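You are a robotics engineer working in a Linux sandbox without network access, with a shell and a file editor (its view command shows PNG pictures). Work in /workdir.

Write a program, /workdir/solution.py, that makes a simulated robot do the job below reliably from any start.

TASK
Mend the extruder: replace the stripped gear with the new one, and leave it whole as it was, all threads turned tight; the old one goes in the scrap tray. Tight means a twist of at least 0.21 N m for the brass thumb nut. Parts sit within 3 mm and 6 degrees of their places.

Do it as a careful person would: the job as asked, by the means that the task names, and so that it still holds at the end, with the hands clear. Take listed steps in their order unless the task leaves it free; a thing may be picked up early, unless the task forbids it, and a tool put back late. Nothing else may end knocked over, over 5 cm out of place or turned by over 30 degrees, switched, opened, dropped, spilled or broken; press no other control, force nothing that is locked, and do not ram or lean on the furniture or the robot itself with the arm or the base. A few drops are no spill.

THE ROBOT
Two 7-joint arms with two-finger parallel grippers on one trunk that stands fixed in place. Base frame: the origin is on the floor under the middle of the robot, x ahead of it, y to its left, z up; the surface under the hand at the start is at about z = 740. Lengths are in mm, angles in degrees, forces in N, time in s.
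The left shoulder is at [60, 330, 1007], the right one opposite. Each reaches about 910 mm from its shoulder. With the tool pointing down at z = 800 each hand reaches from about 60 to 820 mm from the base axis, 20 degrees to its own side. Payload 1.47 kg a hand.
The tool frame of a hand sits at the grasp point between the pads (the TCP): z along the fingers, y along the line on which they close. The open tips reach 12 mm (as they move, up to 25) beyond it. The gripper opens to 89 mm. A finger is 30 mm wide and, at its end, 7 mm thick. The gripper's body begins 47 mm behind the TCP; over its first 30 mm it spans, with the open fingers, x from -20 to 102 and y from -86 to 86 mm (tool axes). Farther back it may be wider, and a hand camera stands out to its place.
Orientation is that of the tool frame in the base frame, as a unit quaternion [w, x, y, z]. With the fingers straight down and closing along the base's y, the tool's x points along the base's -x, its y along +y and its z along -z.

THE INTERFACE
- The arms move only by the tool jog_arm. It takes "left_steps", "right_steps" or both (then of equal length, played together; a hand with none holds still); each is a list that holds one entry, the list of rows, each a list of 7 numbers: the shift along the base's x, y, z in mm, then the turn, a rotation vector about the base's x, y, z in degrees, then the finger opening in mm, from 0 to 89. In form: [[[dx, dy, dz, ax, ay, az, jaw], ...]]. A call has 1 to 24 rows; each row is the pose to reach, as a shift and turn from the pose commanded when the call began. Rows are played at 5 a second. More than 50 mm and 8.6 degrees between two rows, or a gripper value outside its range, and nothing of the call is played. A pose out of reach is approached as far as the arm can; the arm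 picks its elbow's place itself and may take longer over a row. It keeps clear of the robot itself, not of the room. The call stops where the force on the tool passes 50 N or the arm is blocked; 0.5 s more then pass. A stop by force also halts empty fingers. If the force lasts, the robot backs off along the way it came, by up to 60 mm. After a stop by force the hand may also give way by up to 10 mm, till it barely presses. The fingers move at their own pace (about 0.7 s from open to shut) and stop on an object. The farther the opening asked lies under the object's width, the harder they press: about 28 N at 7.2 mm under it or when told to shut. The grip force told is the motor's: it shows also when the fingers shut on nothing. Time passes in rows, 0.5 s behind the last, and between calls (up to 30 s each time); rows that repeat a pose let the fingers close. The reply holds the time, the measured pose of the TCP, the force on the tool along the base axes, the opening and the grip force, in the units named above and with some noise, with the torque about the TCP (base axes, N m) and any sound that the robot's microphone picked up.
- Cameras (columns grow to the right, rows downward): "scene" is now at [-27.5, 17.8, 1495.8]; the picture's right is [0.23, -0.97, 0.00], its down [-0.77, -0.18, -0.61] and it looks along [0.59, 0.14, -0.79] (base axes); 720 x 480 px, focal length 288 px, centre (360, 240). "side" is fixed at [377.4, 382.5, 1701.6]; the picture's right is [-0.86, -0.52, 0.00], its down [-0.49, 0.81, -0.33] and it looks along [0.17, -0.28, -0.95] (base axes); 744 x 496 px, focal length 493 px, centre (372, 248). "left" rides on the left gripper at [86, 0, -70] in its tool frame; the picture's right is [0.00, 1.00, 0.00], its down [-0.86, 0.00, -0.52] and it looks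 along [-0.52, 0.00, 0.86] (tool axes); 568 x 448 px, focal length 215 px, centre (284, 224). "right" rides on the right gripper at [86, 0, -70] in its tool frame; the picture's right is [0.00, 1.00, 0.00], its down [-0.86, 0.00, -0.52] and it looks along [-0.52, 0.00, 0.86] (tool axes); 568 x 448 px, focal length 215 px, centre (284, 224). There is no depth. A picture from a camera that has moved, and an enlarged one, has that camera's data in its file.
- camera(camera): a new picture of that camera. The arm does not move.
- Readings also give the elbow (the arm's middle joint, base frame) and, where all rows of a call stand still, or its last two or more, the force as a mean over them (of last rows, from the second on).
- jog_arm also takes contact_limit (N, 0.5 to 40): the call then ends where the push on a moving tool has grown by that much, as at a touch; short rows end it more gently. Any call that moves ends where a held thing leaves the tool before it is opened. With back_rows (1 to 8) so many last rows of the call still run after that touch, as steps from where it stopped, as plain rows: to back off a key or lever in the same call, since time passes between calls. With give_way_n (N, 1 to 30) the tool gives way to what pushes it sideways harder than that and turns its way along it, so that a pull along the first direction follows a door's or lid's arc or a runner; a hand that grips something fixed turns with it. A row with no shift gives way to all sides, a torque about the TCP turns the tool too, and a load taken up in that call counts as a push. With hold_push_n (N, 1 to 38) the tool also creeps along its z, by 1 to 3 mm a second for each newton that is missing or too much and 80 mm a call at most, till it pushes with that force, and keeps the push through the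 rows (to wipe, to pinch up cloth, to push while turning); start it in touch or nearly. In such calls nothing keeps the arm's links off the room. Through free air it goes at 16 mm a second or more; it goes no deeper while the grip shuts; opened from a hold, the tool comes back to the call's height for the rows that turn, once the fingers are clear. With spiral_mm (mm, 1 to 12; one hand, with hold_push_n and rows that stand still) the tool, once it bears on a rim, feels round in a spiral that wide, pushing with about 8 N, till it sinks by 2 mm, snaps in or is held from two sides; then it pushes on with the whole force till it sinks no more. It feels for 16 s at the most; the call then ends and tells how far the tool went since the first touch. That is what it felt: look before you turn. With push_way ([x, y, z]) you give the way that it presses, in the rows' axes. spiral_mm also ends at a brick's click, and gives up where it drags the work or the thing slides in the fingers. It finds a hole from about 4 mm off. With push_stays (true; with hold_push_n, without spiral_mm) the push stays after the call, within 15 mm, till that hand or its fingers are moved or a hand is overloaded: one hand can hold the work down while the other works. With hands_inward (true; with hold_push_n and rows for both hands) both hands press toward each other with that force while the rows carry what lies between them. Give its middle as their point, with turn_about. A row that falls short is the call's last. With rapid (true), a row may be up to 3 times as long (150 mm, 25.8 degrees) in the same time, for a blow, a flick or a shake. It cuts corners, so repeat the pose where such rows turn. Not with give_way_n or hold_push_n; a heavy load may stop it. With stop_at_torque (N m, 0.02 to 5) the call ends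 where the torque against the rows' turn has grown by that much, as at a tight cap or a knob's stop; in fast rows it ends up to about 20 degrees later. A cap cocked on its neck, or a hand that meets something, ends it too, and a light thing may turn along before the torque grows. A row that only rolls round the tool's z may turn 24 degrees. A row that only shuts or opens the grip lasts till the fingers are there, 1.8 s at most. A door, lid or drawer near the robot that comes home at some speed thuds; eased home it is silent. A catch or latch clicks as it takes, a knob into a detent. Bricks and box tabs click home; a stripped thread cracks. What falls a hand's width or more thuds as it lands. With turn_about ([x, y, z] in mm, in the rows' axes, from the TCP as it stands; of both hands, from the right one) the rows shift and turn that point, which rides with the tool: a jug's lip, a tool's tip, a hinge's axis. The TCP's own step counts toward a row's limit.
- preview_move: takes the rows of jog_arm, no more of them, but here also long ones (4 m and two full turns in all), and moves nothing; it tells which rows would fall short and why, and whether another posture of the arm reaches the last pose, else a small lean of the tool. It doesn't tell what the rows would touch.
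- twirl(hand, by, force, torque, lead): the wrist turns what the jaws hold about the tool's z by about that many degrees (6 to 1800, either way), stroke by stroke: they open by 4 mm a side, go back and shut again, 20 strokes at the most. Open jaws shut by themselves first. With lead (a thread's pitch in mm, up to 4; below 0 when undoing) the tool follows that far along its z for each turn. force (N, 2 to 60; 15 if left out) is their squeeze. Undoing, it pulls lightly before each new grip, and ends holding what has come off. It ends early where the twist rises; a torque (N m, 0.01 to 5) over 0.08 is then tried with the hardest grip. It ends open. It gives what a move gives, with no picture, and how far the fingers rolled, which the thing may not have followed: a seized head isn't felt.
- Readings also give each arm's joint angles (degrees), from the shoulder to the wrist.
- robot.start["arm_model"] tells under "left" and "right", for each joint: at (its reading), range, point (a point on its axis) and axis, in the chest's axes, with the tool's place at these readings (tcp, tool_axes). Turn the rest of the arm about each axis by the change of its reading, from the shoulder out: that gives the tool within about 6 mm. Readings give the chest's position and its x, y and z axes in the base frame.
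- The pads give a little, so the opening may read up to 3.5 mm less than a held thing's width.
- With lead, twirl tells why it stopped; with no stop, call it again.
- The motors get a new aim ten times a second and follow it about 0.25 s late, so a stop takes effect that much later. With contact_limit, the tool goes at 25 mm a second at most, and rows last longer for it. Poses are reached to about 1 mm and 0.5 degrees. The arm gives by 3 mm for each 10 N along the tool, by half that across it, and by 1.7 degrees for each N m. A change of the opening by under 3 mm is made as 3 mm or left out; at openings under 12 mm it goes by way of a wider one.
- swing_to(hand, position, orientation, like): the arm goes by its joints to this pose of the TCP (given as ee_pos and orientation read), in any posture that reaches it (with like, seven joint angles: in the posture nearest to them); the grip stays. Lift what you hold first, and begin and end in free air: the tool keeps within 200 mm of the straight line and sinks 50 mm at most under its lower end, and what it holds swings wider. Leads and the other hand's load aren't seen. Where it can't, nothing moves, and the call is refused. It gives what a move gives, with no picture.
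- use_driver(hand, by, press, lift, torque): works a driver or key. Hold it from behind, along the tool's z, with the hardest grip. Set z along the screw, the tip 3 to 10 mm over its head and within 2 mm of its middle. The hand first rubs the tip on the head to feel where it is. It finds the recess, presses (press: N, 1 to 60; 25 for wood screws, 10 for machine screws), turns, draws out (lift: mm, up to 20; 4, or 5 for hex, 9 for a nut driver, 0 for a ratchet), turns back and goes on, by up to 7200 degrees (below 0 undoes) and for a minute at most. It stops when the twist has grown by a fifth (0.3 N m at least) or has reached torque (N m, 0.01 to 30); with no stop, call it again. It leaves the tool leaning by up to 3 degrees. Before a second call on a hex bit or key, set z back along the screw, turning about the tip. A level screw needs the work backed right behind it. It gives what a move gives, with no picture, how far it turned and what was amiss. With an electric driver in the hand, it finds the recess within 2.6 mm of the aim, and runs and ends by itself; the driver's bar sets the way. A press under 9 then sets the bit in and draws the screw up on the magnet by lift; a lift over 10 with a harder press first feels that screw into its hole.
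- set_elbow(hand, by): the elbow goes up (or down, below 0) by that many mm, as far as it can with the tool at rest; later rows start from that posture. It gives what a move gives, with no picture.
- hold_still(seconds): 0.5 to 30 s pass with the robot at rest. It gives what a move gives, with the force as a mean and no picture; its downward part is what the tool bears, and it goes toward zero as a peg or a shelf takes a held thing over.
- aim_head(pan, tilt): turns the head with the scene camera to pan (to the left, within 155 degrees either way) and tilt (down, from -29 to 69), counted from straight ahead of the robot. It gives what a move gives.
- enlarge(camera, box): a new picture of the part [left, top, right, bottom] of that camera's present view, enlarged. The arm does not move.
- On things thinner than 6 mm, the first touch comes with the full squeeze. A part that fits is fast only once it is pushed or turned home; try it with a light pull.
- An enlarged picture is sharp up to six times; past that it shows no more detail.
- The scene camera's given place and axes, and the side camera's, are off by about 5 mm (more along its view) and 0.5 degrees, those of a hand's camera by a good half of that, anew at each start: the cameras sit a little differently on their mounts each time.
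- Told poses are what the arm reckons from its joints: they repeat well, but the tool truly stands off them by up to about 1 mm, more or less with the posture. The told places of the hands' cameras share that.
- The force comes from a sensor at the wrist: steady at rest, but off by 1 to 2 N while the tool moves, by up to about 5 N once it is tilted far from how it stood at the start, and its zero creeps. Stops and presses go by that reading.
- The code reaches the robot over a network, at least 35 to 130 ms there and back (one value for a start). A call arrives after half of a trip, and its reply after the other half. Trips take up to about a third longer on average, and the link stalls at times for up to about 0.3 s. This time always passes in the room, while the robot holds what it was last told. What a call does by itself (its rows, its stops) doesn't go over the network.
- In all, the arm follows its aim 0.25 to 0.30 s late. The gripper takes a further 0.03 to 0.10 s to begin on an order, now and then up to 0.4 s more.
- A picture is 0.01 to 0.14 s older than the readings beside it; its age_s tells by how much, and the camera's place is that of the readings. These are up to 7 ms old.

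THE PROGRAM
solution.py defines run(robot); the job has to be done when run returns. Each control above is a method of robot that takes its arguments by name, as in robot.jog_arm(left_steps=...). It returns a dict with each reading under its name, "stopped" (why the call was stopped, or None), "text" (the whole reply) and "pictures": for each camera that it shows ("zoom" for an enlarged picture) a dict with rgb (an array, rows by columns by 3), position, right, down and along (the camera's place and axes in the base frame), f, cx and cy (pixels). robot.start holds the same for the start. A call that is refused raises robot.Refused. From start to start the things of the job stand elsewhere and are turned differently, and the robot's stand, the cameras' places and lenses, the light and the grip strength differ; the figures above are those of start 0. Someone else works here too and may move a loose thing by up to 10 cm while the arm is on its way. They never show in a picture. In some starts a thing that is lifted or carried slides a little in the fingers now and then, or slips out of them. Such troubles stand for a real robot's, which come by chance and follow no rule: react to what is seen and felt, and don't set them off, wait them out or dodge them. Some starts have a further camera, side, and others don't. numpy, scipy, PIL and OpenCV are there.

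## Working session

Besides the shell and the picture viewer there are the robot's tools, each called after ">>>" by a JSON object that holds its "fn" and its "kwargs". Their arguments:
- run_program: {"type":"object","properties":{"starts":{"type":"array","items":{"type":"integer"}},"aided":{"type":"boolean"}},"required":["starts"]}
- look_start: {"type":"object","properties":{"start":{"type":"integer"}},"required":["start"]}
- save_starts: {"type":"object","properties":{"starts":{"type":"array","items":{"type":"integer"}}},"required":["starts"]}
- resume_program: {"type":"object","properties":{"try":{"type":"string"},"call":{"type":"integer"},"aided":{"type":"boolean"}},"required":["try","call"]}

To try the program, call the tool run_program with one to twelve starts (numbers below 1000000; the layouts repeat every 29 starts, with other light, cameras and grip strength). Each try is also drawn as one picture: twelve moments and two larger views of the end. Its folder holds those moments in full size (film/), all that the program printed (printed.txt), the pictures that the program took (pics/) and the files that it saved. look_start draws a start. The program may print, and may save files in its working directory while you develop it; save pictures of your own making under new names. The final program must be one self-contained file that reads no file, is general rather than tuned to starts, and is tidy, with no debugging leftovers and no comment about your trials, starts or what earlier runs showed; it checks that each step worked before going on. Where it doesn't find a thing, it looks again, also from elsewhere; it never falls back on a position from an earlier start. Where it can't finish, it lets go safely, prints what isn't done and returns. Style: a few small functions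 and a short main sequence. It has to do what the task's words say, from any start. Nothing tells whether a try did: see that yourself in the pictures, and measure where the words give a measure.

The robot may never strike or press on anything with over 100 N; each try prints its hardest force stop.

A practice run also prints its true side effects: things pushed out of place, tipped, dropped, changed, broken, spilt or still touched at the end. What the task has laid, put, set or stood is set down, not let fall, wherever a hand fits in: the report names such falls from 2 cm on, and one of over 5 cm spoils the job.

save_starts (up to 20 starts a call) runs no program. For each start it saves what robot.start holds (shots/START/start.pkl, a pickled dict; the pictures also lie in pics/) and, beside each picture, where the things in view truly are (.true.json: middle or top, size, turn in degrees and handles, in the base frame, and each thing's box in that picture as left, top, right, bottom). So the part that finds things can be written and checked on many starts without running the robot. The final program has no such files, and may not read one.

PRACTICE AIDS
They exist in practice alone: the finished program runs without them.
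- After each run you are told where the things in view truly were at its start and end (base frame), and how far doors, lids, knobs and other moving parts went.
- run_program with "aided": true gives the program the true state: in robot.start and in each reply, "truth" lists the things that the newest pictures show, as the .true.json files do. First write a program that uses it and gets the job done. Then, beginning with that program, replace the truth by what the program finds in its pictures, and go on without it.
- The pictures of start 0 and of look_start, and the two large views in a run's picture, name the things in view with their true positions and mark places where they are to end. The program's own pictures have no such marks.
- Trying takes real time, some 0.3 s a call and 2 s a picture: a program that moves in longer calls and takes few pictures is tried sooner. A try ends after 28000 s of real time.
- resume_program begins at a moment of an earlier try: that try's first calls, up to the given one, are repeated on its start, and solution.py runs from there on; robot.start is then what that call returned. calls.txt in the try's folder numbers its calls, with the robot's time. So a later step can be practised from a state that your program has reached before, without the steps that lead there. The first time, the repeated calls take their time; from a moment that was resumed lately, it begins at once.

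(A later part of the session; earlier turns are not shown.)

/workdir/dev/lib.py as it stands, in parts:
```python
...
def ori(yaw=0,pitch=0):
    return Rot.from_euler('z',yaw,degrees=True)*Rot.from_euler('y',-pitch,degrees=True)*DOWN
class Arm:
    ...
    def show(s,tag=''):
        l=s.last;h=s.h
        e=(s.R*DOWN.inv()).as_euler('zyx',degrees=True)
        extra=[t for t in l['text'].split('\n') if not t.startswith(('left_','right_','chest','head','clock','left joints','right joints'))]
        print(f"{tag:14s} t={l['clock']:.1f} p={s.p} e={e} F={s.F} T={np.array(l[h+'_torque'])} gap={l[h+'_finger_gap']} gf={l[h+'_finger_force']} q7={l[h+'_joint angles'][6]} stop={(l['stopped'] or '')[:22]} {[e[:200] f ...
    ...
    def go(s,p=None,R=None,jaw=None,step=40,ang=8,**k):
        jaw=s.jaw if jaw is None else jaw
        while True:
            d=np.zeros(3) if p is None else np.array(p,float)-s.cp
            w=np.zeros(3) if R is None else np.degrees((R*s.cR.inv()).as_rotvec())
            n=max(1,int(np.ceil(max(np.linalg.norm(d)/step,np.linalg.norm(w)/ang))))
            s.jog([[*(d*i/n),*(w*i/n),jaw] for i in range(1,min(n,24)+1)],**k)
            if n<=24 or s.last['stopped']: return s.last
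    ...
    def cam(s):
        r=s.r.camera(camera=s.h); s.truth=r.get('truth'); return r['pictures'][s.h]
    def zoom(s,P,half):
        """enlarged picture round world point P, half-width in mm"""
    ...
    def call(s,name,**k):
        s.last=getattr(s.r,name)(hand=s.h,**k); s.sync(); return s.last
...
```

View /workdir/mine/z1.png

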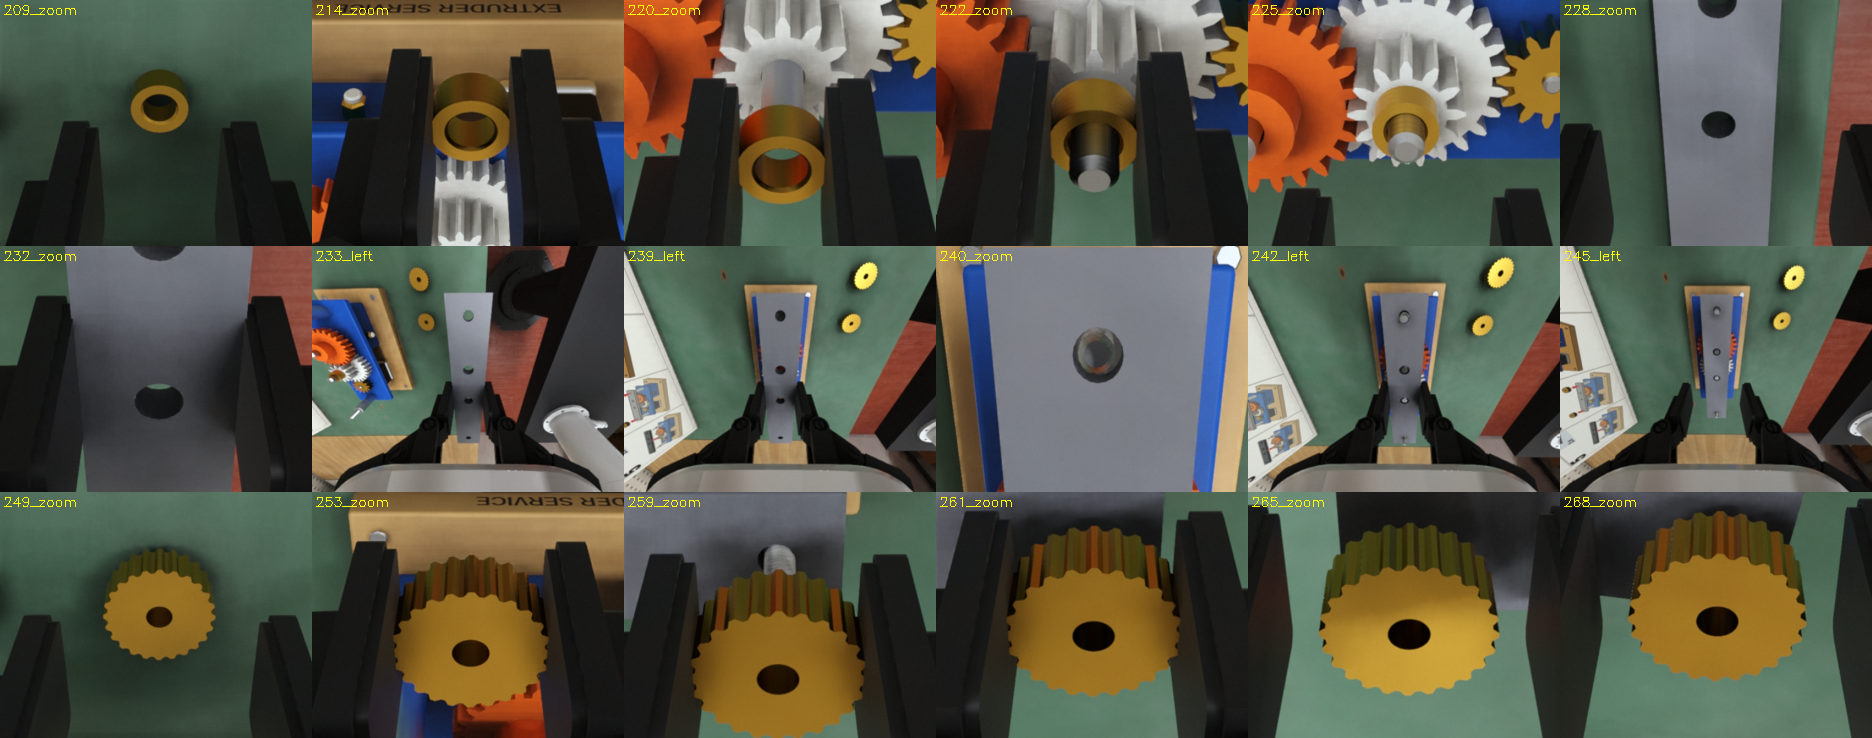

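```bash
cd /workdir; cat > dev/e8.py <<'E'
import pickle
def run(robot):
    T=[t for t in robot.start['truth'] if t['name']=='gear bridge'][0]; E=np.array(T['centre'])
    arms={h:Arm(robot,h) for h in ('left','right')}
    S={'left':1,'right':-1}; out=[]
    def home(h):
        a=arms[h]; a.go([250,S[h]*400,1080],ori(S[h]*45)); 
    for h in arms: home(h)
    r=robot.camera(camera='scene'); out.append(('scene',r['pictures']['scene'],None,r['truth']))
    for h,a in arms.items():
        s=S[h]; sh=np.array([60,330*s]); c=E[:2]+[0,s*40]
        d=np.linalg.norm(c-sh); c=sh+(c-sh)*min(1,660/d)
        def shot(tag,P=None,half=100):
            a.show(h+' '+tag); out.append((h+' '+tag,a.zoom([*E[:2],850] if P is None else P,half),{k:v for k,v in a.last.items() if k.startswith(h)},a.truth))
        a.go([c[0]-60,c[1],1030],ori(s*20)); out.append((h+' high',a.cam(),None,a.truth))
        for yaw in (20,90,180):
            a.go([*c,910],ori(s*yaw)); shot('yaw%d'%yaw,[*c,850],80)
        a.go([*c,910],ori(s*90)); 
        for t in (25,-25):
            a.go([*c,910],ori(s*90,t)); shot('tilt%d'%t,[*c,850],80)
        for dy in (73,0,-73):
            p=E[:2]+[0,s*dy]
            if np.linalg.norm(p-sh)>703: continue
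            a.go([*p,895],ori(s*90)); shot('at%d'%dy,[*p,855],45)
            if dy==73:
                for by in (-80,160,-80):
                    a.call('set_elbow',by=by); shot('elbow%d'%by,[*p,855],45); print(a.last[h+'_elbow'],a.last[h+'_joint angles'])
        a.go([*a.cp[:2]-[60,0],1000]); home(h)
    pickle.dump((E,out),open('calib.pkl','wb'))
E
cat dev/lib.py dev/e8.py > solution.py
```

```text
(no output)
```

>>> {"fn": "run_program", "kwargs": {"starts": [0,5,11,6], "aided": true}}

```text
start 0: the program ran to its end; ended at 71 s after 57 calls; force stops 0; side effects: none; picture: runs/013_start0/film.png
truly, at the start (base frame, mm): new gear middle [526.0, 336.0, 753.0], turned -160.0 degrees; large drive gear middle [533.0, 60.0, 828.0], turned -90.0 degrees; gear bridge middle [533.0, 90.0, 844.0], turned -90.0 degrees; brass thumb nut middle [533.0, 163.0, 855.0], turned -90.0 degrees; brass thumb nut middle [533.0, 17.0, 855.0], turned -90.0 degrees; stripped gear middle [533.0, 96.0, 818.0], turned -90.0 degrees; scrap tray top [588.0, -135.0, 744.0], turned -90.0 degrees; scrap tray middle [588.0, -135.0, 751.0], turned -90.0 degrees
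truly, at the end (base frame, mm): new gear middle [526.0, 336.0, 753.0], turned -160.0 degrees; large drive gear middle [533.0, 60.0, 828.0], turned -90.0 degrees; gear bridge middle [533.0, 90.0, 844.0], turned -90.0 degrees; brass thumb nut middle [533.0, 163.0, 855.0], turned -90.0 degrees; brass thumb nut middle [533.0, 17.0, 855.0], turned -90.0 degrees; stripped gear middle [533.0, 96.0, 818.0], turned -90.0 degrees; scrap tray top [588.0, -135.0, 744.0], turned -90.0 degrees
gf=0.1 q7=-79.3 stop= ['left hand out of reach, approached as far as the arm can: row 1']
[144.8, 251.9, 1280.9] [61.2, 14.4, -44.3, 116.1, 12.2, 54.1, -79.3]
left elbow-80  t=29.9 p=[532.9 162.6 895.3] e=[90.   -0.08  0.08] F=[ 0.1 -0.5 -0.1] T=[ 0.05 -0.01 -0.02] gap=88.8 gf=0.0 q7=-104.2 stop= []
[114.8, 117.1, 1207.0] [89.3, 46.0, -84.8, 112.8, 49.2, 70.7, -104.2]
left at0       t=30.9 p=[532.5  90.6 894. ] e=[90.16  0.    0.16] F=[ 0.   0.3 -0.4] T=[-0.05  0.01  0.  ] gap=88.8 gf=0.1 q7=-96.1 stop= []
left at-73     t=31.9 p=[533.   17.5 893.8] e=[90.16  0.    0.16] F=[ 0.2  0.1 -0.1] T=[-0.01  0.03  0.01] gap=88.8 gf=0.1 q7=-87.8 stop= []
right yaw20    t=42.5 p=[533.2  50.  910.7] e=[-20.28  -0.21  -0.15] F=[ 0.4  0.4 -0.3] T=[-0.05  0.06 -0.01] gap=88.8 gf=0.0 q7=-115.9 stop= []
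right yaw90    t=45.0 p=[533.1  50.2 910.6] e=[-90.08   0.16   0.  ] F=[ 0.2  0.3 -0.2] T=[-0.04  0.02  0.  ] gap=88.8 gf=0.1 q7=-49.7 stop= []
right yaw180   t=48.1 p=[532.5  49.7 910.5] e=[179.66  -0.     0.11] F=[ 0.2  0.  -0.2] T=[0.01 0.02 0.  ] gap=88.8 gf=0.0 q7=36.1 stop= []
right tilt25   t=53.2 p=[533.1  49.  909.8] e=[-90.11  -0.14 -24.83] F=[ 0.2 -0.4 -0.2] T=[ 0.05  0.03 -0.02] gap=88.8 gf=0.0 q7=-42.8 stop= []
right tilt-25  t=55.3 p=[532.8  50.2 910.1] e=[-89.89  -0.14  24.99] F=[-0.4  0.9 -0.3] T=[-0.08 -0.06 -0.03] gap=88.8 gf=0.0 q7=-72.5 stop= []
right at73     t=57.5 p=[533.4  16.7 895. ] e=[-90.16  -0.24   0.08] F=[0.  0.2 0. ] T=[-0.03  0.    0.  ] gap=88.8 gf=0.0 q7=-51.6 stop= []
right elbow-80 t=59.4 p=[532.3  17.8 895.2] e=[-89.84  -0.08   0.08] F=[0.1 0.3 0. ] T=[-0.01  0.04 -0.01] gap=88.8 gf=0.1 q7=-23.2 stop= []
[309.8, -345.1, 1168.1] [-15.1, 54.1, 75.5, 90.8, -53.4, 77.7, -23.2]
right elbow160 t=61.0 p=[532.4  17.4 895.7] e=[-89.84  -0.08   0.08] F=[ 0.1 -0.1  0.2] T=[0.02 0.01 0.  ] gap=88.8 gf=0.0 q7=-45.0 stop= ['right hand out of reach, approached as far as the arm can: row 1']
[227.9, -261.9, 1243.0] [14.8, 28.3, 26.3, 94.1, -13.9, 60.8, -45.0]
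right elbow-80 t=62.6 p=[532.6  17.4 895. ] e=[-89.84  -0.08   0.08] F=[-0.2  0.2 -0.3] T=[-0.03 -0.02  0.01] gap=88.8 gf=0.0 q7=-23.5 stop= []
[308.0, -344.9, 1170.0] [-15.1, 53.5, 75.0, 90.9, -52.8, 77.3, -23.5]
right at0      t=63.8 p=[532.6  89.8 894.3] e=[-89.84   0.08  -0.08] F=[-0.2  0.3  0. ] T=[-0.03 -0.03  0.  ] gap=88.8 gf=0.1 q7=-21.9 stop= []
right at-73    t=64.8 p=[533.8 162.4 894.3] e=[-90.16   0.08  -0.24] F=[ 0.5 -0.2 -0.5] T=[ 0.02  0.03 -0.01] gap=88.8 gf=0.1 q7=-24.5 stop= []

start 5: the program ran to its end; ended at 70 s after 51 calls; force stops 0; side effects: none; picture: runs/013_start5/film.png
truly, at the start (base frame, mm): new gear middle [633.0, 104.0, 753.0], turned -78.0 degrees; large drive gear middle [683.0, -91.0, 828.0], turned -90.0 degrees; gear bridge middle [683.0, -60.0, 844.0], turned -90.0 degrees; brass thumb nut middle [683.0, 13.0, 855.0], turned -90.0 degrees; brass thumb nut middle [683.0, -133.0, 855.0], turned -90.0 degrees; stripped gear middle [683.0, -54.0, 818.0], turned -90.0 degrees; scrap tray top [738.0, -285.0, 744.0], turned -90.0 degrees
truly, at the end (base frame, mm): new gear middle [633.0, 104.0, 753.0], turned -78.0 degrees; large drive gear middle [683.0, -91.0, 828.0], turned -90.0 degrees; gear bridge middle [683.0, -60.0, 844.0], turned -90.0 degrees; brass thumb nut middle [683.0, 13.0, 855.0], turned -90.0 degrees; brass thumb nut middle [683.0, -133.0, 855.0], turned -90.0 degrees; stripped gear middle [683.0, -54.0, 818.0], turned -90.0 degrees; scrap tray top [738.0, -285.0, 744.0], turned -90.0 degrees
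] F=[ 0.4 -0.5  0.1] T=[ 0.07  0.06 -0.01] gap=88.8 gf=0.1 q7=-69.2 stop= []
left elbow-80  t=28.2 p=[682.6  13.5 893.8] e=[89.76  0.01 -4.05] F=[ 0.2  0.  -0.5] T=[-0.01  0.04 -0.01] gap=88.8 gf=0.0 q7=-85.7 stop= []
[277.0, 136.1, 1072.0] [52.2, 77.5, -91.6, 47.5, 86.0, 99.3, -85.7]
left elbow160  t=30.3 p=[683.2  13.9 895.2] e=[89.92 -0.08 -4.13] F=[ 0.2 -0.1 -0.6] T=[ 0.02  0.04 -0.01] gap=88.8 gf=0.1 q7=-70.8 stop= ['left hand out of reach, approached as far as the arm can: row 1']
[287.9, 195.9, 1143.0] [33.8, 53.2, -17.1, 51.4, 17.9, 75.6, -70.8]
left elbow-80  t=32.4 p=[682.1  13.4 894.5] e=[89.75 -0.07 -4.13] F=[ 0.3  0.1 -0.3] T=[ 0.    0.06 -0.01] gap=88.8 gf=0.0 q7=-85.7 stop= []
[277.0, 136.0, 1067.9] [52.2, 78.8, -94.8, 47.5, 89.1, 100.7, -85.7]
right yaw20    t=43.7 p=[ 678.6 -100.8  910.3] e=[-20.15  -0.13   0.09] F=[ 0.4  0.4 -0.3] T=[-0.06  0.06  0.01] gap=88.8 gf=0.1 q7=-155.1 stop= []
right yaw90    t=47.0 p=[ 678.7 -101.   909.8] e=[-89.84   0.    -0.  ] F=[ 0.1  0.2 -0.4] T=[-0.02  0.01  0.  ] gap=88.8 gf=0.0 q7=-88.2 stop= []
right yaw180   t=50.1 p=[ 678.9 -100.8  909.4] e=[-179.89   -0.11    0.  ] F=[ 0.3 -0.3 -0.1] T=[0.05 0.04 0.01] gap=88.8 gf=0.2 q7=-2.0 stop= []
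right tilt25   t=54.6 p=[ 679.3 -101.2  910.4] e=[-89.94  -0.1  -24.91] F=[ 0.6 -0.1 -1.1] T=[-0.05  0.08 -0.04] gap=88.8 gf=0.0 q7=-76.5 stop= []
right tilt-25  t=56.9 p=[ 678.6 -101.3  910.1] e=[-89.78   0.13  24.91] F=[-0.2 -0.1  0.5] T=[-0.02 -0.03 -0.01] gap=88.8 gf=0.0 q7=-103.0 stop= []
right at73     t=58.4 p=[ 683.3 -132.9  895.4] e=[-89.84  -0.24   0.08] F=[-0.1  0.1 -0.2] T=[-0.02  0.   -0.01] gap=88.8 gf=0.1 q7=-92.2 stop= []
right elbow-80 t=59.9 p=[ 682.5 -132.6  894.6] e=[-90.16  -0.     0.16] F=[ 0.3 -0.2 -0.5] T=[0.03 0.04 0.01] gap=88.8 gf=0.0 q7=-101.5 stop= []
[261.9, -124.1, 1081.0] [56.0, 75.8, -92.0, 66.6, 77.8, 97.4, -101.5]
right elbow160 t=62.0 p=[ 683.4 -133.1  895. ] e=[-90.16   0.16   0.  ] F=[ 0.1 -0.8 -0.6] T=[ 0.11 -0.01  0.  ] gap=88.8 gf=0.0 q7=-76.3 stop= ['right hand out of reach, approached as far as the arm can: row 1']
[274.9, -243.1, 1193.8] [24.6, 41.2, -10.9, 70.6, 7.7, 69.0, -76.3]
right elbow-80 t=64.0 p=[ 682.8 -132.7  894.1] e=[-90.   0.  -0.] F=[-0.2  0.1 -0.6] T=[-0.02 -0.01  0.01] gap=88.8 gf=0.0 q7=-98.7 stop= []
[257.1, -137.0, 1118.0] [55.0, 65.4, -76.3, 67.3, 62.1, 87.8, -98.7]
right at0      t=65.1 p=[682.7 -61.4 895.1] e=[-90.16   0.    -0.16] F=[ 0.4 -0.3 -0.1] T=[0.01 0.06 0.  ] gap=88.8 gf=0.1 q7=-88.8 stop= []

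start 11: the program ran to its end; ended at 61 s after 45 calls; force stops 0; side effects: none; picture: runs/013_start11/film.png
truly, at the start (base frame, mm): new gear middle [806.0, -3.0, 753.0], turned 102.0 degrees; large drive gear middle [683.0, 59.0, 828.0], turned -90.0 degrees; gear bridge middle [683.0, 90.0, 844.0], turned -90.0 degrees; brass thumb nut middle [683.0, 163.0, 855.0], turned -90.0 degrees; brass thumb nut middle [683.0, 17.0, 855.0], turned -90.0 degrees; stripped gear middle [683.0, 96.0, 818.0], turned -90.0 degrees; scrap tray top [738.0, -135.0, 744.0], turned -90.0 degrees
truly, at the end (base frame, mm): new gear middle [806.0, -3.0, 753.0], turned 102.0 degrees; large drive gear middle [683.0, 59.0, 828.0], turned -90.0 degrees; gear bridge middle [683.0, 90.0, 844.0], turned -90.0 degrees; brass thumb nut middle [683.0, 163.0, 855.0], turned -90.0 degrees; brass thumb nut middle [683.0, 17.0, 855.0], turned -90.0 degrees; stripped gear middle [683.0, 96.0, 818.0], turned -90.0 degrees; scrap tray top [738.0, -135.0, 744.0], turned -90.0 degrees
9 p=[682.8 130.6 909.1] e=[89.84  0.   -0.  ] F=[0.3 0.  0.1] T=[ 0.    0.04 -0.01] gap=88.7 gf=0.0 q7=-88.8 stop= []
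left yaw180    t=17.1 p=[683.  130.1 909.7] e=[-179.77   -0.11    0.11] F=[-0.1  0.1  0.1] T=[ 0.   -0.02  0.  ] gap=88.7 gf=0.1 q7=-2.7 stop= []
left tilt25    t=21.8 p=[682.6 130.1 909.9] e=[89.94 -0.1  25.07] F=[ 0.8 -0.1 -0.7] T=[0.06 0.11 0.06] gap=88.7 gf=0.0 q7=-78.1 stop= []
left tilt-25   t=24.0 p=[683.4 130.7 909.3] e=[ 89.9   -0.06 -25.07] F=[-0.3  1.1  0. ] T=[-0.12 -0.05  0.02] gap=88.7 gf=0.0 q7=-103.2 stop= []
left at73      t=25.6 p=[682.8 163.4 895.9] e=[90.  0. -0.] F=[ 0.1  0.2 -0.1] T=[-0.03  0.03  0.  ] gap=88.7 gf=0.1 q7=-92.4 stop= []
left elbow-80  t=27.1 p=[682.6 163.5 894.8] e=[89.92  0.   -0.  ] F=[ 0.4  0.1 -0.2] T=[-0.01  0.05 -0.01] gap=88.7 gf=0.1 q7=-104.4 stop= []
[260.8, 131.1, 1101.0] [55.4, 70.5, -85.3, 70.1, 70.0, 92.4, -104.4]
left elbow160  t=29.0 p=[682.8 162.4 894.8] e=[89.92  0.   -0.  ] F=[0.3 0.4 0. ] T=[-0.06  0.04  0.  ] gap=88.7 gf=0.0 q7=-85.0 stop= ['left hand out of reach, approached as far as the arm can: row 1']
[265.0, 225.1, 1195.9] [33.1, 41.4, -27.1, 74.0, 18.8, 69.0, -85.0]
left elbow-80  t=30.7 p=[682.9 162.3 894.8] e=[89.84  0.   -0.  ] F=[0.2 0.1 0. ] T=[-0.01  0.02 -0.01] gap=88.7 gf=0.0 q7=-103.1 stop= []
[259.0, 137.1, 1116.0] [55.0, 66.4, -79.6, 70.4, 64.4, 88.7, -103.1]
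left at0       t=31.9 p=[683.   91.2 895. ] e=[90.    0.    0.16] F=[0.2 0.4 0. ] T=[-0.05  0.04 -0.01] gap=88.7 gf=0.0 q7=-93.3 stop= []
left at-73     t=33.0 p=[682.6  17.7 895.4] e=[89.84 -0.    0.16] F=[ 0.7 -0.1  0.1] T=[ 0.02  0.09 -0.01] gap=88.7 gf=0.1 q7=-81.4 stop= []
right yaw20    t=43.4 p=[623.7  14.1 909.6] e=[-20.04   0.13  -0.09] F=[-0.1 -0.2 -0.6] T=[ 0.03 -0.01  0.01] gap=88.7 gf=0.0 q7=-131.1 stop= []
right yaw90    t=45.9 p=[623.6  13.7 910. ] e=[-90.16   0.08   0.08] F=[-0.2 -0.1 -0.3] T=[ 0.03 -0.03  0.  ] gap=88.7 gf=0.0 q7=-65.4 stop= []
right yaw180   t=49.1 p=[624.3  13.6 910.3] e=[-180.     -0.23   -0.  ] F=[-0.3 -0.2  0. ] T=[ 0.02 -0.05 -0.01] gap=88.7 gf=0.0 q7=18.6 stop= []
right tilt25   t=53.8 p=[623.   13.1 909.7] e=[-89.84  -0.03 -19.38] F=[-0.3 -0.2  0.7] T=[ 0.06 -0.03  0.01] gap=88.7 gf=0.1 q7=-58.7 stop= ['right hand out of reach, approached as far as the arm can: row 4 (row 4: the arm is stretched; short by 1.0 mm and 6.0 degrees)']
right tilt-25  t=56.2 p=[622.9  13.6 909.7] e=[-90.08  -0.02  30.49] F=[ 0.1 -0.3 -0.9] T=[0.1  0.01 0.01] gap=88.7 gf=0.0 q7=-89.1 stop= []

start 6: the program ran to its end; ended at 68 s after 57 calls; force stops 0; side effects: none; picture: runs/013_start6/film.png
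truly, at the start (base frame, mm): new gear middle [415.0, 90.0, 753.0], turned -86.0 degrees; large drive gear middle [483.0, -90.0, 828.0], turned -90.0 degrees; gear bridge middle [483.0, -60.0, 844.0], turned -90.0 degrees; brass thumb nut middle [483.0, 13.0, 855.0], turned -90.0 degrees; brass thumb nut middle [483.0, -133.0, 855.0], turned -90.0 degrees; stripped gear middle [483.0, -54.0, 818.0], turned -90.0 degrees; scrap tray top [454.0, -227.0, 744.0], turned -32.0 degrees; scrap tray middle [454.0, -227.0, 751.0], turned -32.0 degrees
truly, at the end (base frame, mm): new gear middle [415.0, 90.0, 753.0], turned -86.0 degrees; large drive gear middle [483.0, -90.0, 828.0], turned -90.0 degrees; gear bridge middle [483.0, -60.0, 844.0], turned -90.0 degrees; brass thumb nut middle [483.0, 13.0, 855.0], turned -90.0 degrees; brass thumb nut middle [483.0, -133.0, 855.0], turned -90.0 degrees; stripped gear middle [483.0, -54.0, 818.0], turned -90.0 degrees; scrap tray top [454.0, -227.0, 744.0], turned -32.0 degrees; scrap tray middle [454.0, -227.0, 751.0], turned -32.0 degrees
q7=-56.3 stop= ['left hand out of reach, approached as far as the arm can: row 1']
[153.0, 240.1, 1275.0] [49.8, 15.7, -14.0, 109.9, 4.5, 54.9, -56.3]
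left elbow-80  t=30.8 p=[483.5  12.9 895.1] e=[89.84 -0.16 -0.  ] F=[-0.1  0.1  0.3] T=[-0.02 -0.02 -0.01] gap=88.9 gf=0.0 q7=-85.7 stop= []
[71.1, 103.9, 1200.1] [100.3, 47.1, -80.4, 106.4, 49.4, 71.8, -85.7]
left at0       t=31.9 p=[482.4 -59.5 895. ] e=[90.    0.    0.16] F=[ 0.1  0.6 -0.1] T=[-0.1  0.   0. ] gap=88.9 gf=0.0 q7=-77.5 stop= []
left at-73     t=33.0 p=[ 482.8 -131.7  894.4] e=[90.    0.    0.16] F=[ 0.2  0.6 -0.1] T=[-0.07  0.01 -0.01] gap=88.9 gf=0.1 q7=-69.0 stop= []
right yaw20    t=42.3 p=[482.8 -99.7 909.9] e=[-20.15   0.    -0.  ] F=[ 0.1  0.  -0.1] T=[0.   0.01 0.  ] gap=88.9 gf=0.1 q7=-134.2 stop= []
right yaw90    t=44.8 p=[483.  -99.2 910. ] e=[-90.     0.    -0.16] F=[0.  0.  0.1] T=[0.   0.01 0.01] gap=88.9 gf=0.0 q7=-65.2 stop= []
right yaw180   t=47.8 p=[482.4 -99.7 910.1] e=[179.89   0.23   0.  ] F=[-0.2  0.   0. ] T=[ 0.   -0.01  0.01] gap=88.9 gf=0.1 q7=23.4 stop= []
right tilt25   t=52.3 p=[ 482.8 -100.   910.5] e=[-89.86  -0.11 -25.08] F=[0.  0.3 0.2] T=[-0.02  0.    0.  ] gap=88.9 gf=0.0 q7=-52.5 stop= []
right tilt-25  t=54.5 p=[482.7 -99.7 910.1] e=[-89.75  -0.03  24.91] F=[-0.2 -0.6 -0.3] T=[ 0.08 -0.02  0.  ] gap=88.9 gf=0.1 q7=-93.4 stop= []
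right at73     t=55.9 p=[ 483.2 -132.7  895.1] e=[-89.92   0.    -0.  ] F=[-0.2  0.   0. ] T=[-0.02 -0.02  0.  ] gap=88.9 gf=0.1 q7=-68.0 stop= []
right elbow-80 t=57.8 p=[ 482.8 -132.3  895.3] e=[-89.92   0.     0.16] F=[-0.2  0.1  0. ] T=[-0.02 -0.03  0.  ] gap=88.9 gf=0.0 q7=-99.9 stop= []
[65.1, -119.9, 1218.1] [103.1, 44.0, -90.5, 120.8, 48.3, 68.7, -99.9]
right elbow160 t=59.4 p=[ 482.9 -132.8  895. ] e=[-89.92   0.     0.16] F=[ 0.  -0.2  0. ] T=[0.02 0.   0.  ] gap=88.9 gf=0.1 q7=-74.0 stop= ['right hand out of reach, approached as far as the arm can: row 1']
[110.1, -257.1, 1290.9] [88.4, 10.3, -65.3, 124.0, 11.9, 52.3, -74.0]
right elbow-80 t=61.0 p=[ 482.6 -132.3  895.2] e=[-89.92   0.     0.16] F=[-0.1  0.1 -0.3] T=[-0.01  0.    0.  ] gap=88.9 gf=0.1 q7=-99.7 stop= []
[64.9, -121.1, 1219.0] [103.2, 43.8, -90.5, 120.9, 48.1, 68.6, -99.7]
right at0      t=62.0 p=[483.4 -60.7 894.9] e=[-90.     0.    -0.16] F=[-0.1 -0.2  0. ] T=[ 0.02 -0.02  0.01] gap=88.9 gf=0.0 q7=-91.9 stop= []
right at-73    t=63.1 p=[483.4  12.3 894.7] e=[-90.     0.08  -0.41] F=[0.2 0.2 0. ] T=[-0.03  0.02  0.  ] gap=88.9 gf=0.1 q7=-83.6 stop= []
```

```bash
cd /workdir; ls runs/013_start0; cat > dev/vis0.py <<'E'
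import numpy as np, cv2, json, pickle
from scipy.spatial.transform import Rotation as Rot
from scipy.optimize import least_squares
from scipy.ndimage import map_coordinates
np.set_printoptions(precision=2,suppress=True,linewidth=200)
def loadpic(f):
    d=json.load(open(f[:-4]+'.json')); d['rgb']=cv2.imread(f)[:,:,::-1].copy(); return d
def project(pic,P,m=np.zeros(6)):
    A=np.array([pic['right'],pic['down'],pic['along']])
    q=(np.asarray(P)-np.array(pic['position']))@A.T-m[:3]
    q=q@Rot.from_rotvec(m[3:],degrees=True).as_matrix()
    return q[...,:2]/q[...,2:]*pic['f']+[pic['cx']-.5,pic['cy']-.5]
def top(pic,c,half,res,m=np.zeros(6)):
    g=np.arange(-half,half+res/2,res); X,Y=np.meshgrid(g,g,indexing='ij')
    uv=project(pic,np.stack([c[0]-X,c[1]-Y,X*0+c[2]],-1),m).astype(np.float32)
    return cv2.remap(pic['rgb'],uv[...,0],uv[...,1],cv2.INTER_LINEAR)
def ring(r,z,c=(0,0),n=None):
    n=n or max(16,int(2*np.pi*r/0.7)); a=np.arange(n)*2*np.pi/n
    return np.c_[c[0]+r*np.cos(a),c[1]+r*np.sin(a),a*0+z,-np.sin(a),np.cos(a),a*0]
def line(a,b,z,step=1.5):
    a,b=np.array(a,float),np.array(b,float);L=np.linalg.norm(b-a);n=max(1,int(L/step));t=(np.arange(n)+.5)/n
    return np.c_[a+t[:,None]*(b-a),t*0+z,np.tile((b-a)/L,(n,1)),t*0]
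def place(M,pose):
    R=Rot.from_euler('xyz',pose[3:],degrees=True).as_matrix()
    return M[:,:3]@R.T+pose[:3],M[:,3:]@R.T
def edges(pic,P,T,m,reach):
    if 'log' not in pic: pic['log']=cv2.GaussianBlur(np.log(pic['rgb'].astype(np.float32)+12),(0,0),1.0)
    uv=project(pic,P,m); t=project(pic,P+T*.1,m)-uv; t/=np.linalg.norm(t,axis=1)[:,None]; n=np.c_[t[:,1],-t[:,0]]
    sc=pic['f']/np.linalg.norm(P-pic['position'],axis=1)
    L=max(2,reach*np.median(sc)); s=np.arange(-np.ceil(L)-1,np.ceil(L)+1.1,.5)
    q=(uv[:,None]+s[None,:,None]*n[:,None]).astype(np.float32)
    v=sum(cv2.remap(pic['log'],q[...,0]+k*t[:,:1].astype(np.float32),q[...,1]+k*t[:,1:].astype(np.float32),cv2.INTER_LINEAR,borderMode=cv2.BORDER_REPLICATE) for k in (-1,0,1))/3
    g=np.linalg.norm(v[:,2:]-v[:,:-2],axis=2); s=s[1:-1]
    pk=np.zeros_like(g); pk[:,1:-1]=g[:,1:-1]*((g[:,1:-1]>=g[:,:-2])&(g[:,1:-1]>=g[:,2:]))
    k=np.clip(np.argmax(pk*np.exp(-(s/L)**2),1),1,len(s)-2); i=np.arange(len(P))
    a,b,c=g[i,k-1],g[i,k],g[i,k+1]; off=s[k]+.25*(a-c)/np.minimum(a-2*b+c,-1e-6)
    h,w=pic['rgb'].shape[:2]
    ok=(pk[i,k]>.03)&(uv[:,0]>L)&(uv[:,0]<w-L)&(uv[:,1]>L)&(uv[:,1]<h-L)
    return uv+off[:,None]*n,n/sc[:,None]*ok[:,None],ok
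E
cat > /tmp/t1.py <<'E'
import sys; sys.path.insert(0,'dev')
from vis0 import *
E,out=pickle.load(open('runs/013_start0/calib.pkl','rb'))
ims=[]
for tag,pic,rd,tr in out:
    if tag in('left yaw20','left yaw90','left yaw180','left tilt25','left tilt-25'): ims.append(pic['rgb'][:,:,::-1])
ims.append(out[1][1]['rgb'][:,:,::-1])
cv2.imwrite('mine/z1.png',cv2.resize(np.vstack([np.hstack(ims[:3]),np.hstack(ims[3:])]),None,fx=.8,fy=.8,interpolation=cv2.INTER_AREA))
E
python3 /tmp/t1.py
```

```text
calib.pkl
calls.txt
film
film.png
pics
printed.txt
solution.py
```

View /workdir/mine/z1.png

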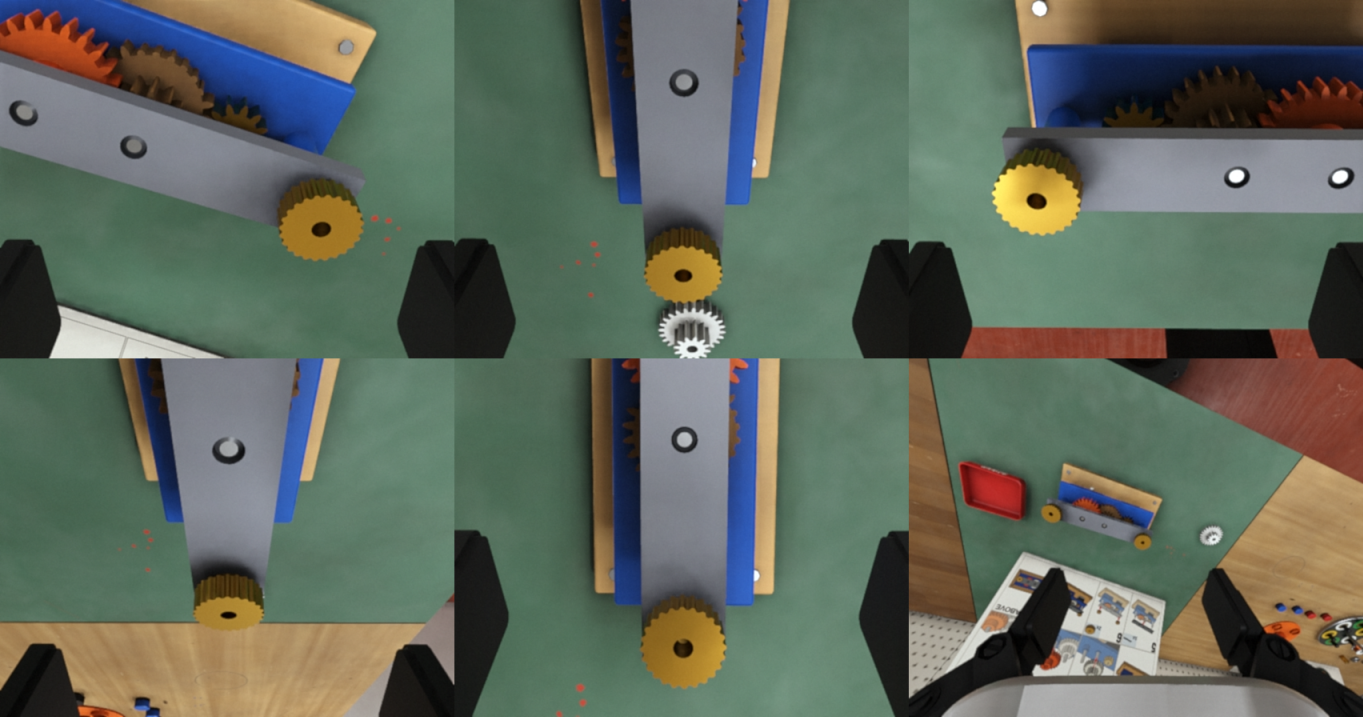

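```bash
cd /workdir; cat >> dev/vis0.py <<'E'
def slide(pic,P,T,m,reach):
    """best picture shift (px) of the model"""
    sc=np.median(pic['f']/np.linalg.norm(P-pic['position'],axis=1))
    L=cv2.GaussianBlur(np.log(pic['rgb'].astype(np.float32)+12),(0,0),max(1,.35*sc))
    gx,gy=cv2.Sobel(L,-1,1,0,scale=1/8),cv2.Sobel(L,-1,0,1,scale=1/8)
    a,b=(gx*gx-gy*gy).sum(2),(2*gx*gy).sum(2); e=np.hypot(a,b)+(0.08/sc)**2; a/=e;b/=e
    uv=project(pic,P,m); t=project(pic,P+T*.1,m)-uv; th=2*np.arctan2(-t[:,0],t[:,1])
    r=int(reach*sc); h,w=a.shape; a=np.pad(a,r);b=np.pad(b,r); S=np.zeros((2*r+1,2*r+1),np.float32)
    for (u,v),q in zip(np.round(uv).astype(int),th):
        if 0<=u<w and 0<=v<h: S+=np.cos(q)*a[v:v+2*r+1,u:u+2*r+1]+np.sin(q)*b[v:v+2*r+1,u:u+2*r+1]
    j,i=np.unravel_index(S.argmax(),S.shape); return np.array([i-r,j-r])
E
cat > /tmp/t2.py <<'E'
import sys; sys.path.insert(0,'dev')
from vis0 import *
def model(g):
    a,hz,rh,rk,w,y1,y2,rb,sz,rs=g
    return np.vstack([ring(rh,hz,(0,s*a),28) for s in(1,-1)]+[ring(rk,hz,(0,s*a),48) for s in(1,-1)]+[line((s*w,-55),(s*w,55),0,3) for s in(1,-1)]+[ring(rb,0,(0,y),36) for y in(y1,y2)])
g0=np.array([73,15,3.2,13.6,15,6,-30.5,4.7,-2,2.7])
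for st in (0,5,11,6):
  E,out=pickle.load(open(f'runs/013_start{st}/calib.pkl','rb'))
  for h in('left','right'):
    V=[(t,p,r) for t,p,r,_ in out if t.startswith(h) and ('yaw' in t or 'tilt' in t)]
    x=np.r_[np.zeros(6),E[0],E[1],848,0,g0]
    pose=lambda x:np.r_[x[6:9],0,0,x[9]]
    P,T=place(model(g0),pose(x))
    tg=[project(p,P)+slide(p,P,T,x[:6],9) for _,p,_ in V]
    def r0(y): return np.r_[np.concatenate([(project(p,place(model(g0),pose(y))[0],y[:6])-t).ravel()*.01 for (_,p,_),t in zip(V,tg)]),y[:3]*.02,y[3:6]*.3]
    x[:10]=least_squares(r0,x[:10]).x
    for reach in (2,1.2,.8,.6,.6):
        P,T=place(model(x[10:]),pose(x)); M=[edges(p,P,T,x[:6],reach) for _,p,_ in V]
        def res(y):
            P,_=place(model(y[10:]),pose(y))
            return np.r_[np.concatenate([((project(p,P,y[:6])-t)*n).sum(1) for (_,p,_),(t,n,ok) in zip(V,M)]),y[:3]*.03,y[3:6]*.3,(y[10:]-g0)*(.3 if reach<1 else 30),(y[10]-73)*30]
        x=least_squares(res,x,loss='cauchy',f_scale=.2,x_scale=1).x
    print(st,h,'mount',x[:6],'pose err',x[6:10]-[E[0],E[1],848,0],'geo',x[10:18],'med',np.median(np.abs(res(x)[res(x)!=0])).round(3))
    o=[]
    for t,p,r,_ in out:
        if t.startswith(h) and 'high' not in t:
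            y=x[6:9].copy()
            for reach in(1.5,.8,.6):
                P,T=place(model(x[10:]),np.r_[y,0,0,x[9]]); tt,n,ok=edges(p,P,T,x[:6],reach)
                y=least_squares(lambda q:((project(p,P+q-y,x[:6])-tt)*n).sum(1),y,loss='cauchy',f_scale=.2).x
            o.append(f'{t.split()[1]}{(y-x[6:9]).round(1)}')
    print('     ',' '.join(o).replace('  ',' '))
E
python3 /tmp/t2.py
```

```text
0 left mount [ 0.19  0.77  2.19  0.09 -0.26 -0.19] pose err [-0.02 -0.26  0.5   0.19] geo [ 73.    15.03   3.04  13.87  15.23   5.84 -30.6    4.42] med 0.079
      yaw20[-0.1 0.  0.1] yaw90[ 0.1 -0.2 0.2] yaw180[-0.2 -0.1 -0.3] tilt25[-0.  0.2 -0.2] tilt-25[-0. -0.  0.2] at73[ 0.1 -0.6 0.6] elbow-80[-0.1 -0.7 0.2] elbow160[-0. -0.8 0.6] elbow-80[-0.1 -0.7 0.4] at0[-0.4 -0. -0.3] at-73[-0.9 -1.2 0.9]
0 right mount [ 4.07 -1.27 -3.66 -0.18 -0.09  0.7 ] pose err [ 0.83 -0.52 -0.48 -0.69] geo [ 73.    15.     3.13  13.92  15.22   6.33 -30.17   4.49] med 0.084
      yaw20[-0.1 -0.1 0.1] yaw90[0.2 0.5 0.4] yaw180[-0.1 0. -0.1] tilt25[-0. -0. -0.] tilt-25[-0.  0.  0.1] at73[0.5 0.7 0.8] elbow-80[0.5 0.4 0.1] elbow160[0.3 0.9 0.5] elbow-80[0.6 0.3 0.5] at0[-0.4 0.1 0. ] at-73[-0.1 -0.1 -0.4]
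5 left mount [ 1.05 -2.56 -2.41 -0.18  0.02  0.21] pose err [ 1.13 -0.09 -0.72 -0.38] geo [ 73.    15.37   3.32  14.19  15.49   4.33 -30.5    4.6 ] med 0.076
      yaw20[ 0.1 0.1 -0.1] yaw90[ 0.2 0.1 -0.3] yaw180[-0. 0. -0.] tilt25[-0.2 -0.3 0.3] tilt-25[-0.1 -0.  0.2] at73[-1. -0.4 1. ] elbow-80[-1.4 -0.5 1.1] elbow160[-1.3 -0.1 0.5] elbow-80[-1.2 0.2 0.7]
5 right mount [  2.54 -18.99 -60.63   0.02   0.01   0.68] pose err [  2.32 -18.19 -33.89  -0.48] geo [73.   22.43  4.86 21.25 23.09 47.98 -7.56  6.92] med 0.105
      yaw20[ 0.4 -0.3 -0.4] yaw90[-0.1 0.3 0.1] yaw180[-0.3 -0.7 -0.4] tilt25[ 0.  0. -0.1] tilt-25[0. 0.1 0.2] at73[-2.  7.6 7.7] elbow-80[-1.4 7.8 8.3] elbow160[-1.1 -5.1 -8.2] elbow-80[-0.4 -4.8 -5.1] at0[ 0.2 -10.1 -8. ]
11 left mount [ 0.88 -1.14  2.25 -0.18 -0.18  0.18] pose err [-0.28 -0.06  0.59 -0.15] geo [ 73.    14.96   3.07  13.95  15.27   5.52 -30.89   4.46] med 0.09
      yaw20[ 0.1 0. -0.1] yaw90[-0.1 -0.1 0.2] yaw180[0.1 0.1 0.1] tilt25[ 0.  0. -0.1] tilt-25[ 0. -0.1 0.3] at73[ 0.2 -0.5 0.1] elbow-80[ 0.1 -0.5 0.6] elbow160[ 0.1 -0.4 0.5] elbow-80[-0.1 -0.6 0.5] at0[ 0.1 -0.4 0.3] at-73[ 0.2 -1.2 1.5]
11 right mount [-1.13 -2.14 -5.32  0.12  0.51  0.25] pose err [ 4.16 -0.31 -3.48 -0.22] geo [ 73.    15.87   3.5   14.75  16.07   6.   -27.57   4.88] med 0.104
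      yaw20[ 0.2 -0.1 -0.1] yaw90[0. 0.1 0.5] yaw180[-0.1 0. -0.3] tilt25[-0.3 0.5 0.3] tilt-25[-0.  0.1 0. ]
6 left mount [-1.73 -0.05 -0.87  0.14 -0.03 -0.3 ] pose err [-0.38 -0.25  0.27 -0.02] geo [ 73.    14.96   3.24  13.87  15.09   5.97 -30.37   4.56] med 0.054
      yaw20[-0.1 0.  0. ] yaw90[ 0. -0.  0.1] yaw180[-0.1 -0.1 -0.1] tilt25[ 0.  0.2 -0.2] tilt-25[ 0. -0.1 0.1] at73[-0.3 -0.3 0.3] elbow-80[-0.2 -0.6 0.2] elbow160[-0.1 -0.6 0.5] elbow-80[-0.1 -0.5 0.2] at0[-0.1 -0.2 -0. ] at-73[-0.1 -0.1 0.1]
6 right mount [ 0.73  2.93  1.94 -0.09  0.04  0.15] pose err [-0.23 -0.64  0.6  -0.51] geo [ 73.    15.11   3.22  13.95  15.16   6.21 -30.26   4.54] med 0.087
      yaw20[ 0.1 -0.1 -0.2] yaw90[-0.2 0.3 0.1] yaw180[0. 0. 0.] tilt25[0.1 0. 0.1] tilt-25[0.1 0. 0.2] at73[0.2 0.5 0.5] elbow-80[0.4 0.4 0.8] elbow160[0.3 0.4 0.7] elbow-80[0.4 0.3 0.8] at0[-0.3 0.1 0.6] at-73[-0.8 0.7 1.1]
```

```bash
cd /workdir; cat > /tmp/t3.py <<'E'
import sys; sys.path.insert(0,'dev')
from vis0 import *
mr=np.array([4.07,-1.27,-3.66,-0.18,-0.09,0.7]); ml=np.array([0.19,0.77,2.19,0.09,-0.26,-0.19])
L=[('012_start0/pics/249',ml,(420.5,40,755),16),('011_start0/pics/157',ml,(526,336,766),16),('011_start0/pics/157',ml,(526,336,750),28),
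   ('011_start0/pics/185',ml,(420,170,752),28),('012_start0/pics/209',ml,(420.5,100.5,748),10),('009_start0/pics/152',mr,(533,132.5,815),16),('009_start0/pics/152',mr,(533,96,846),8),('009_start0/pics/082',mr,(533,17,859),8)]
ims=[]
for f,m,c,h in L:
    im=top(loadpic(f'runs/{f}_zoom.png'),c,h,h/200,m)[:400,:400,::-1].copy()
    im=np.clip(im*1.3,0,255).astype(np.uint8)
    for k in range(-5,6):
        p=int(200+k*5*200/h); cv2.line(im,(p,0),(p,8),(0,255,255)); cv2.line(im,(0,p),(8,p),(0,255,255))
    ims.append(im)
cv2.imwrite('mine/z1.png',np.vstack([np.hstack(ims[:4]),np.hstack(ims[4:])]))
E
python3 /tmp/t3.py
```

```text
(no output)
```

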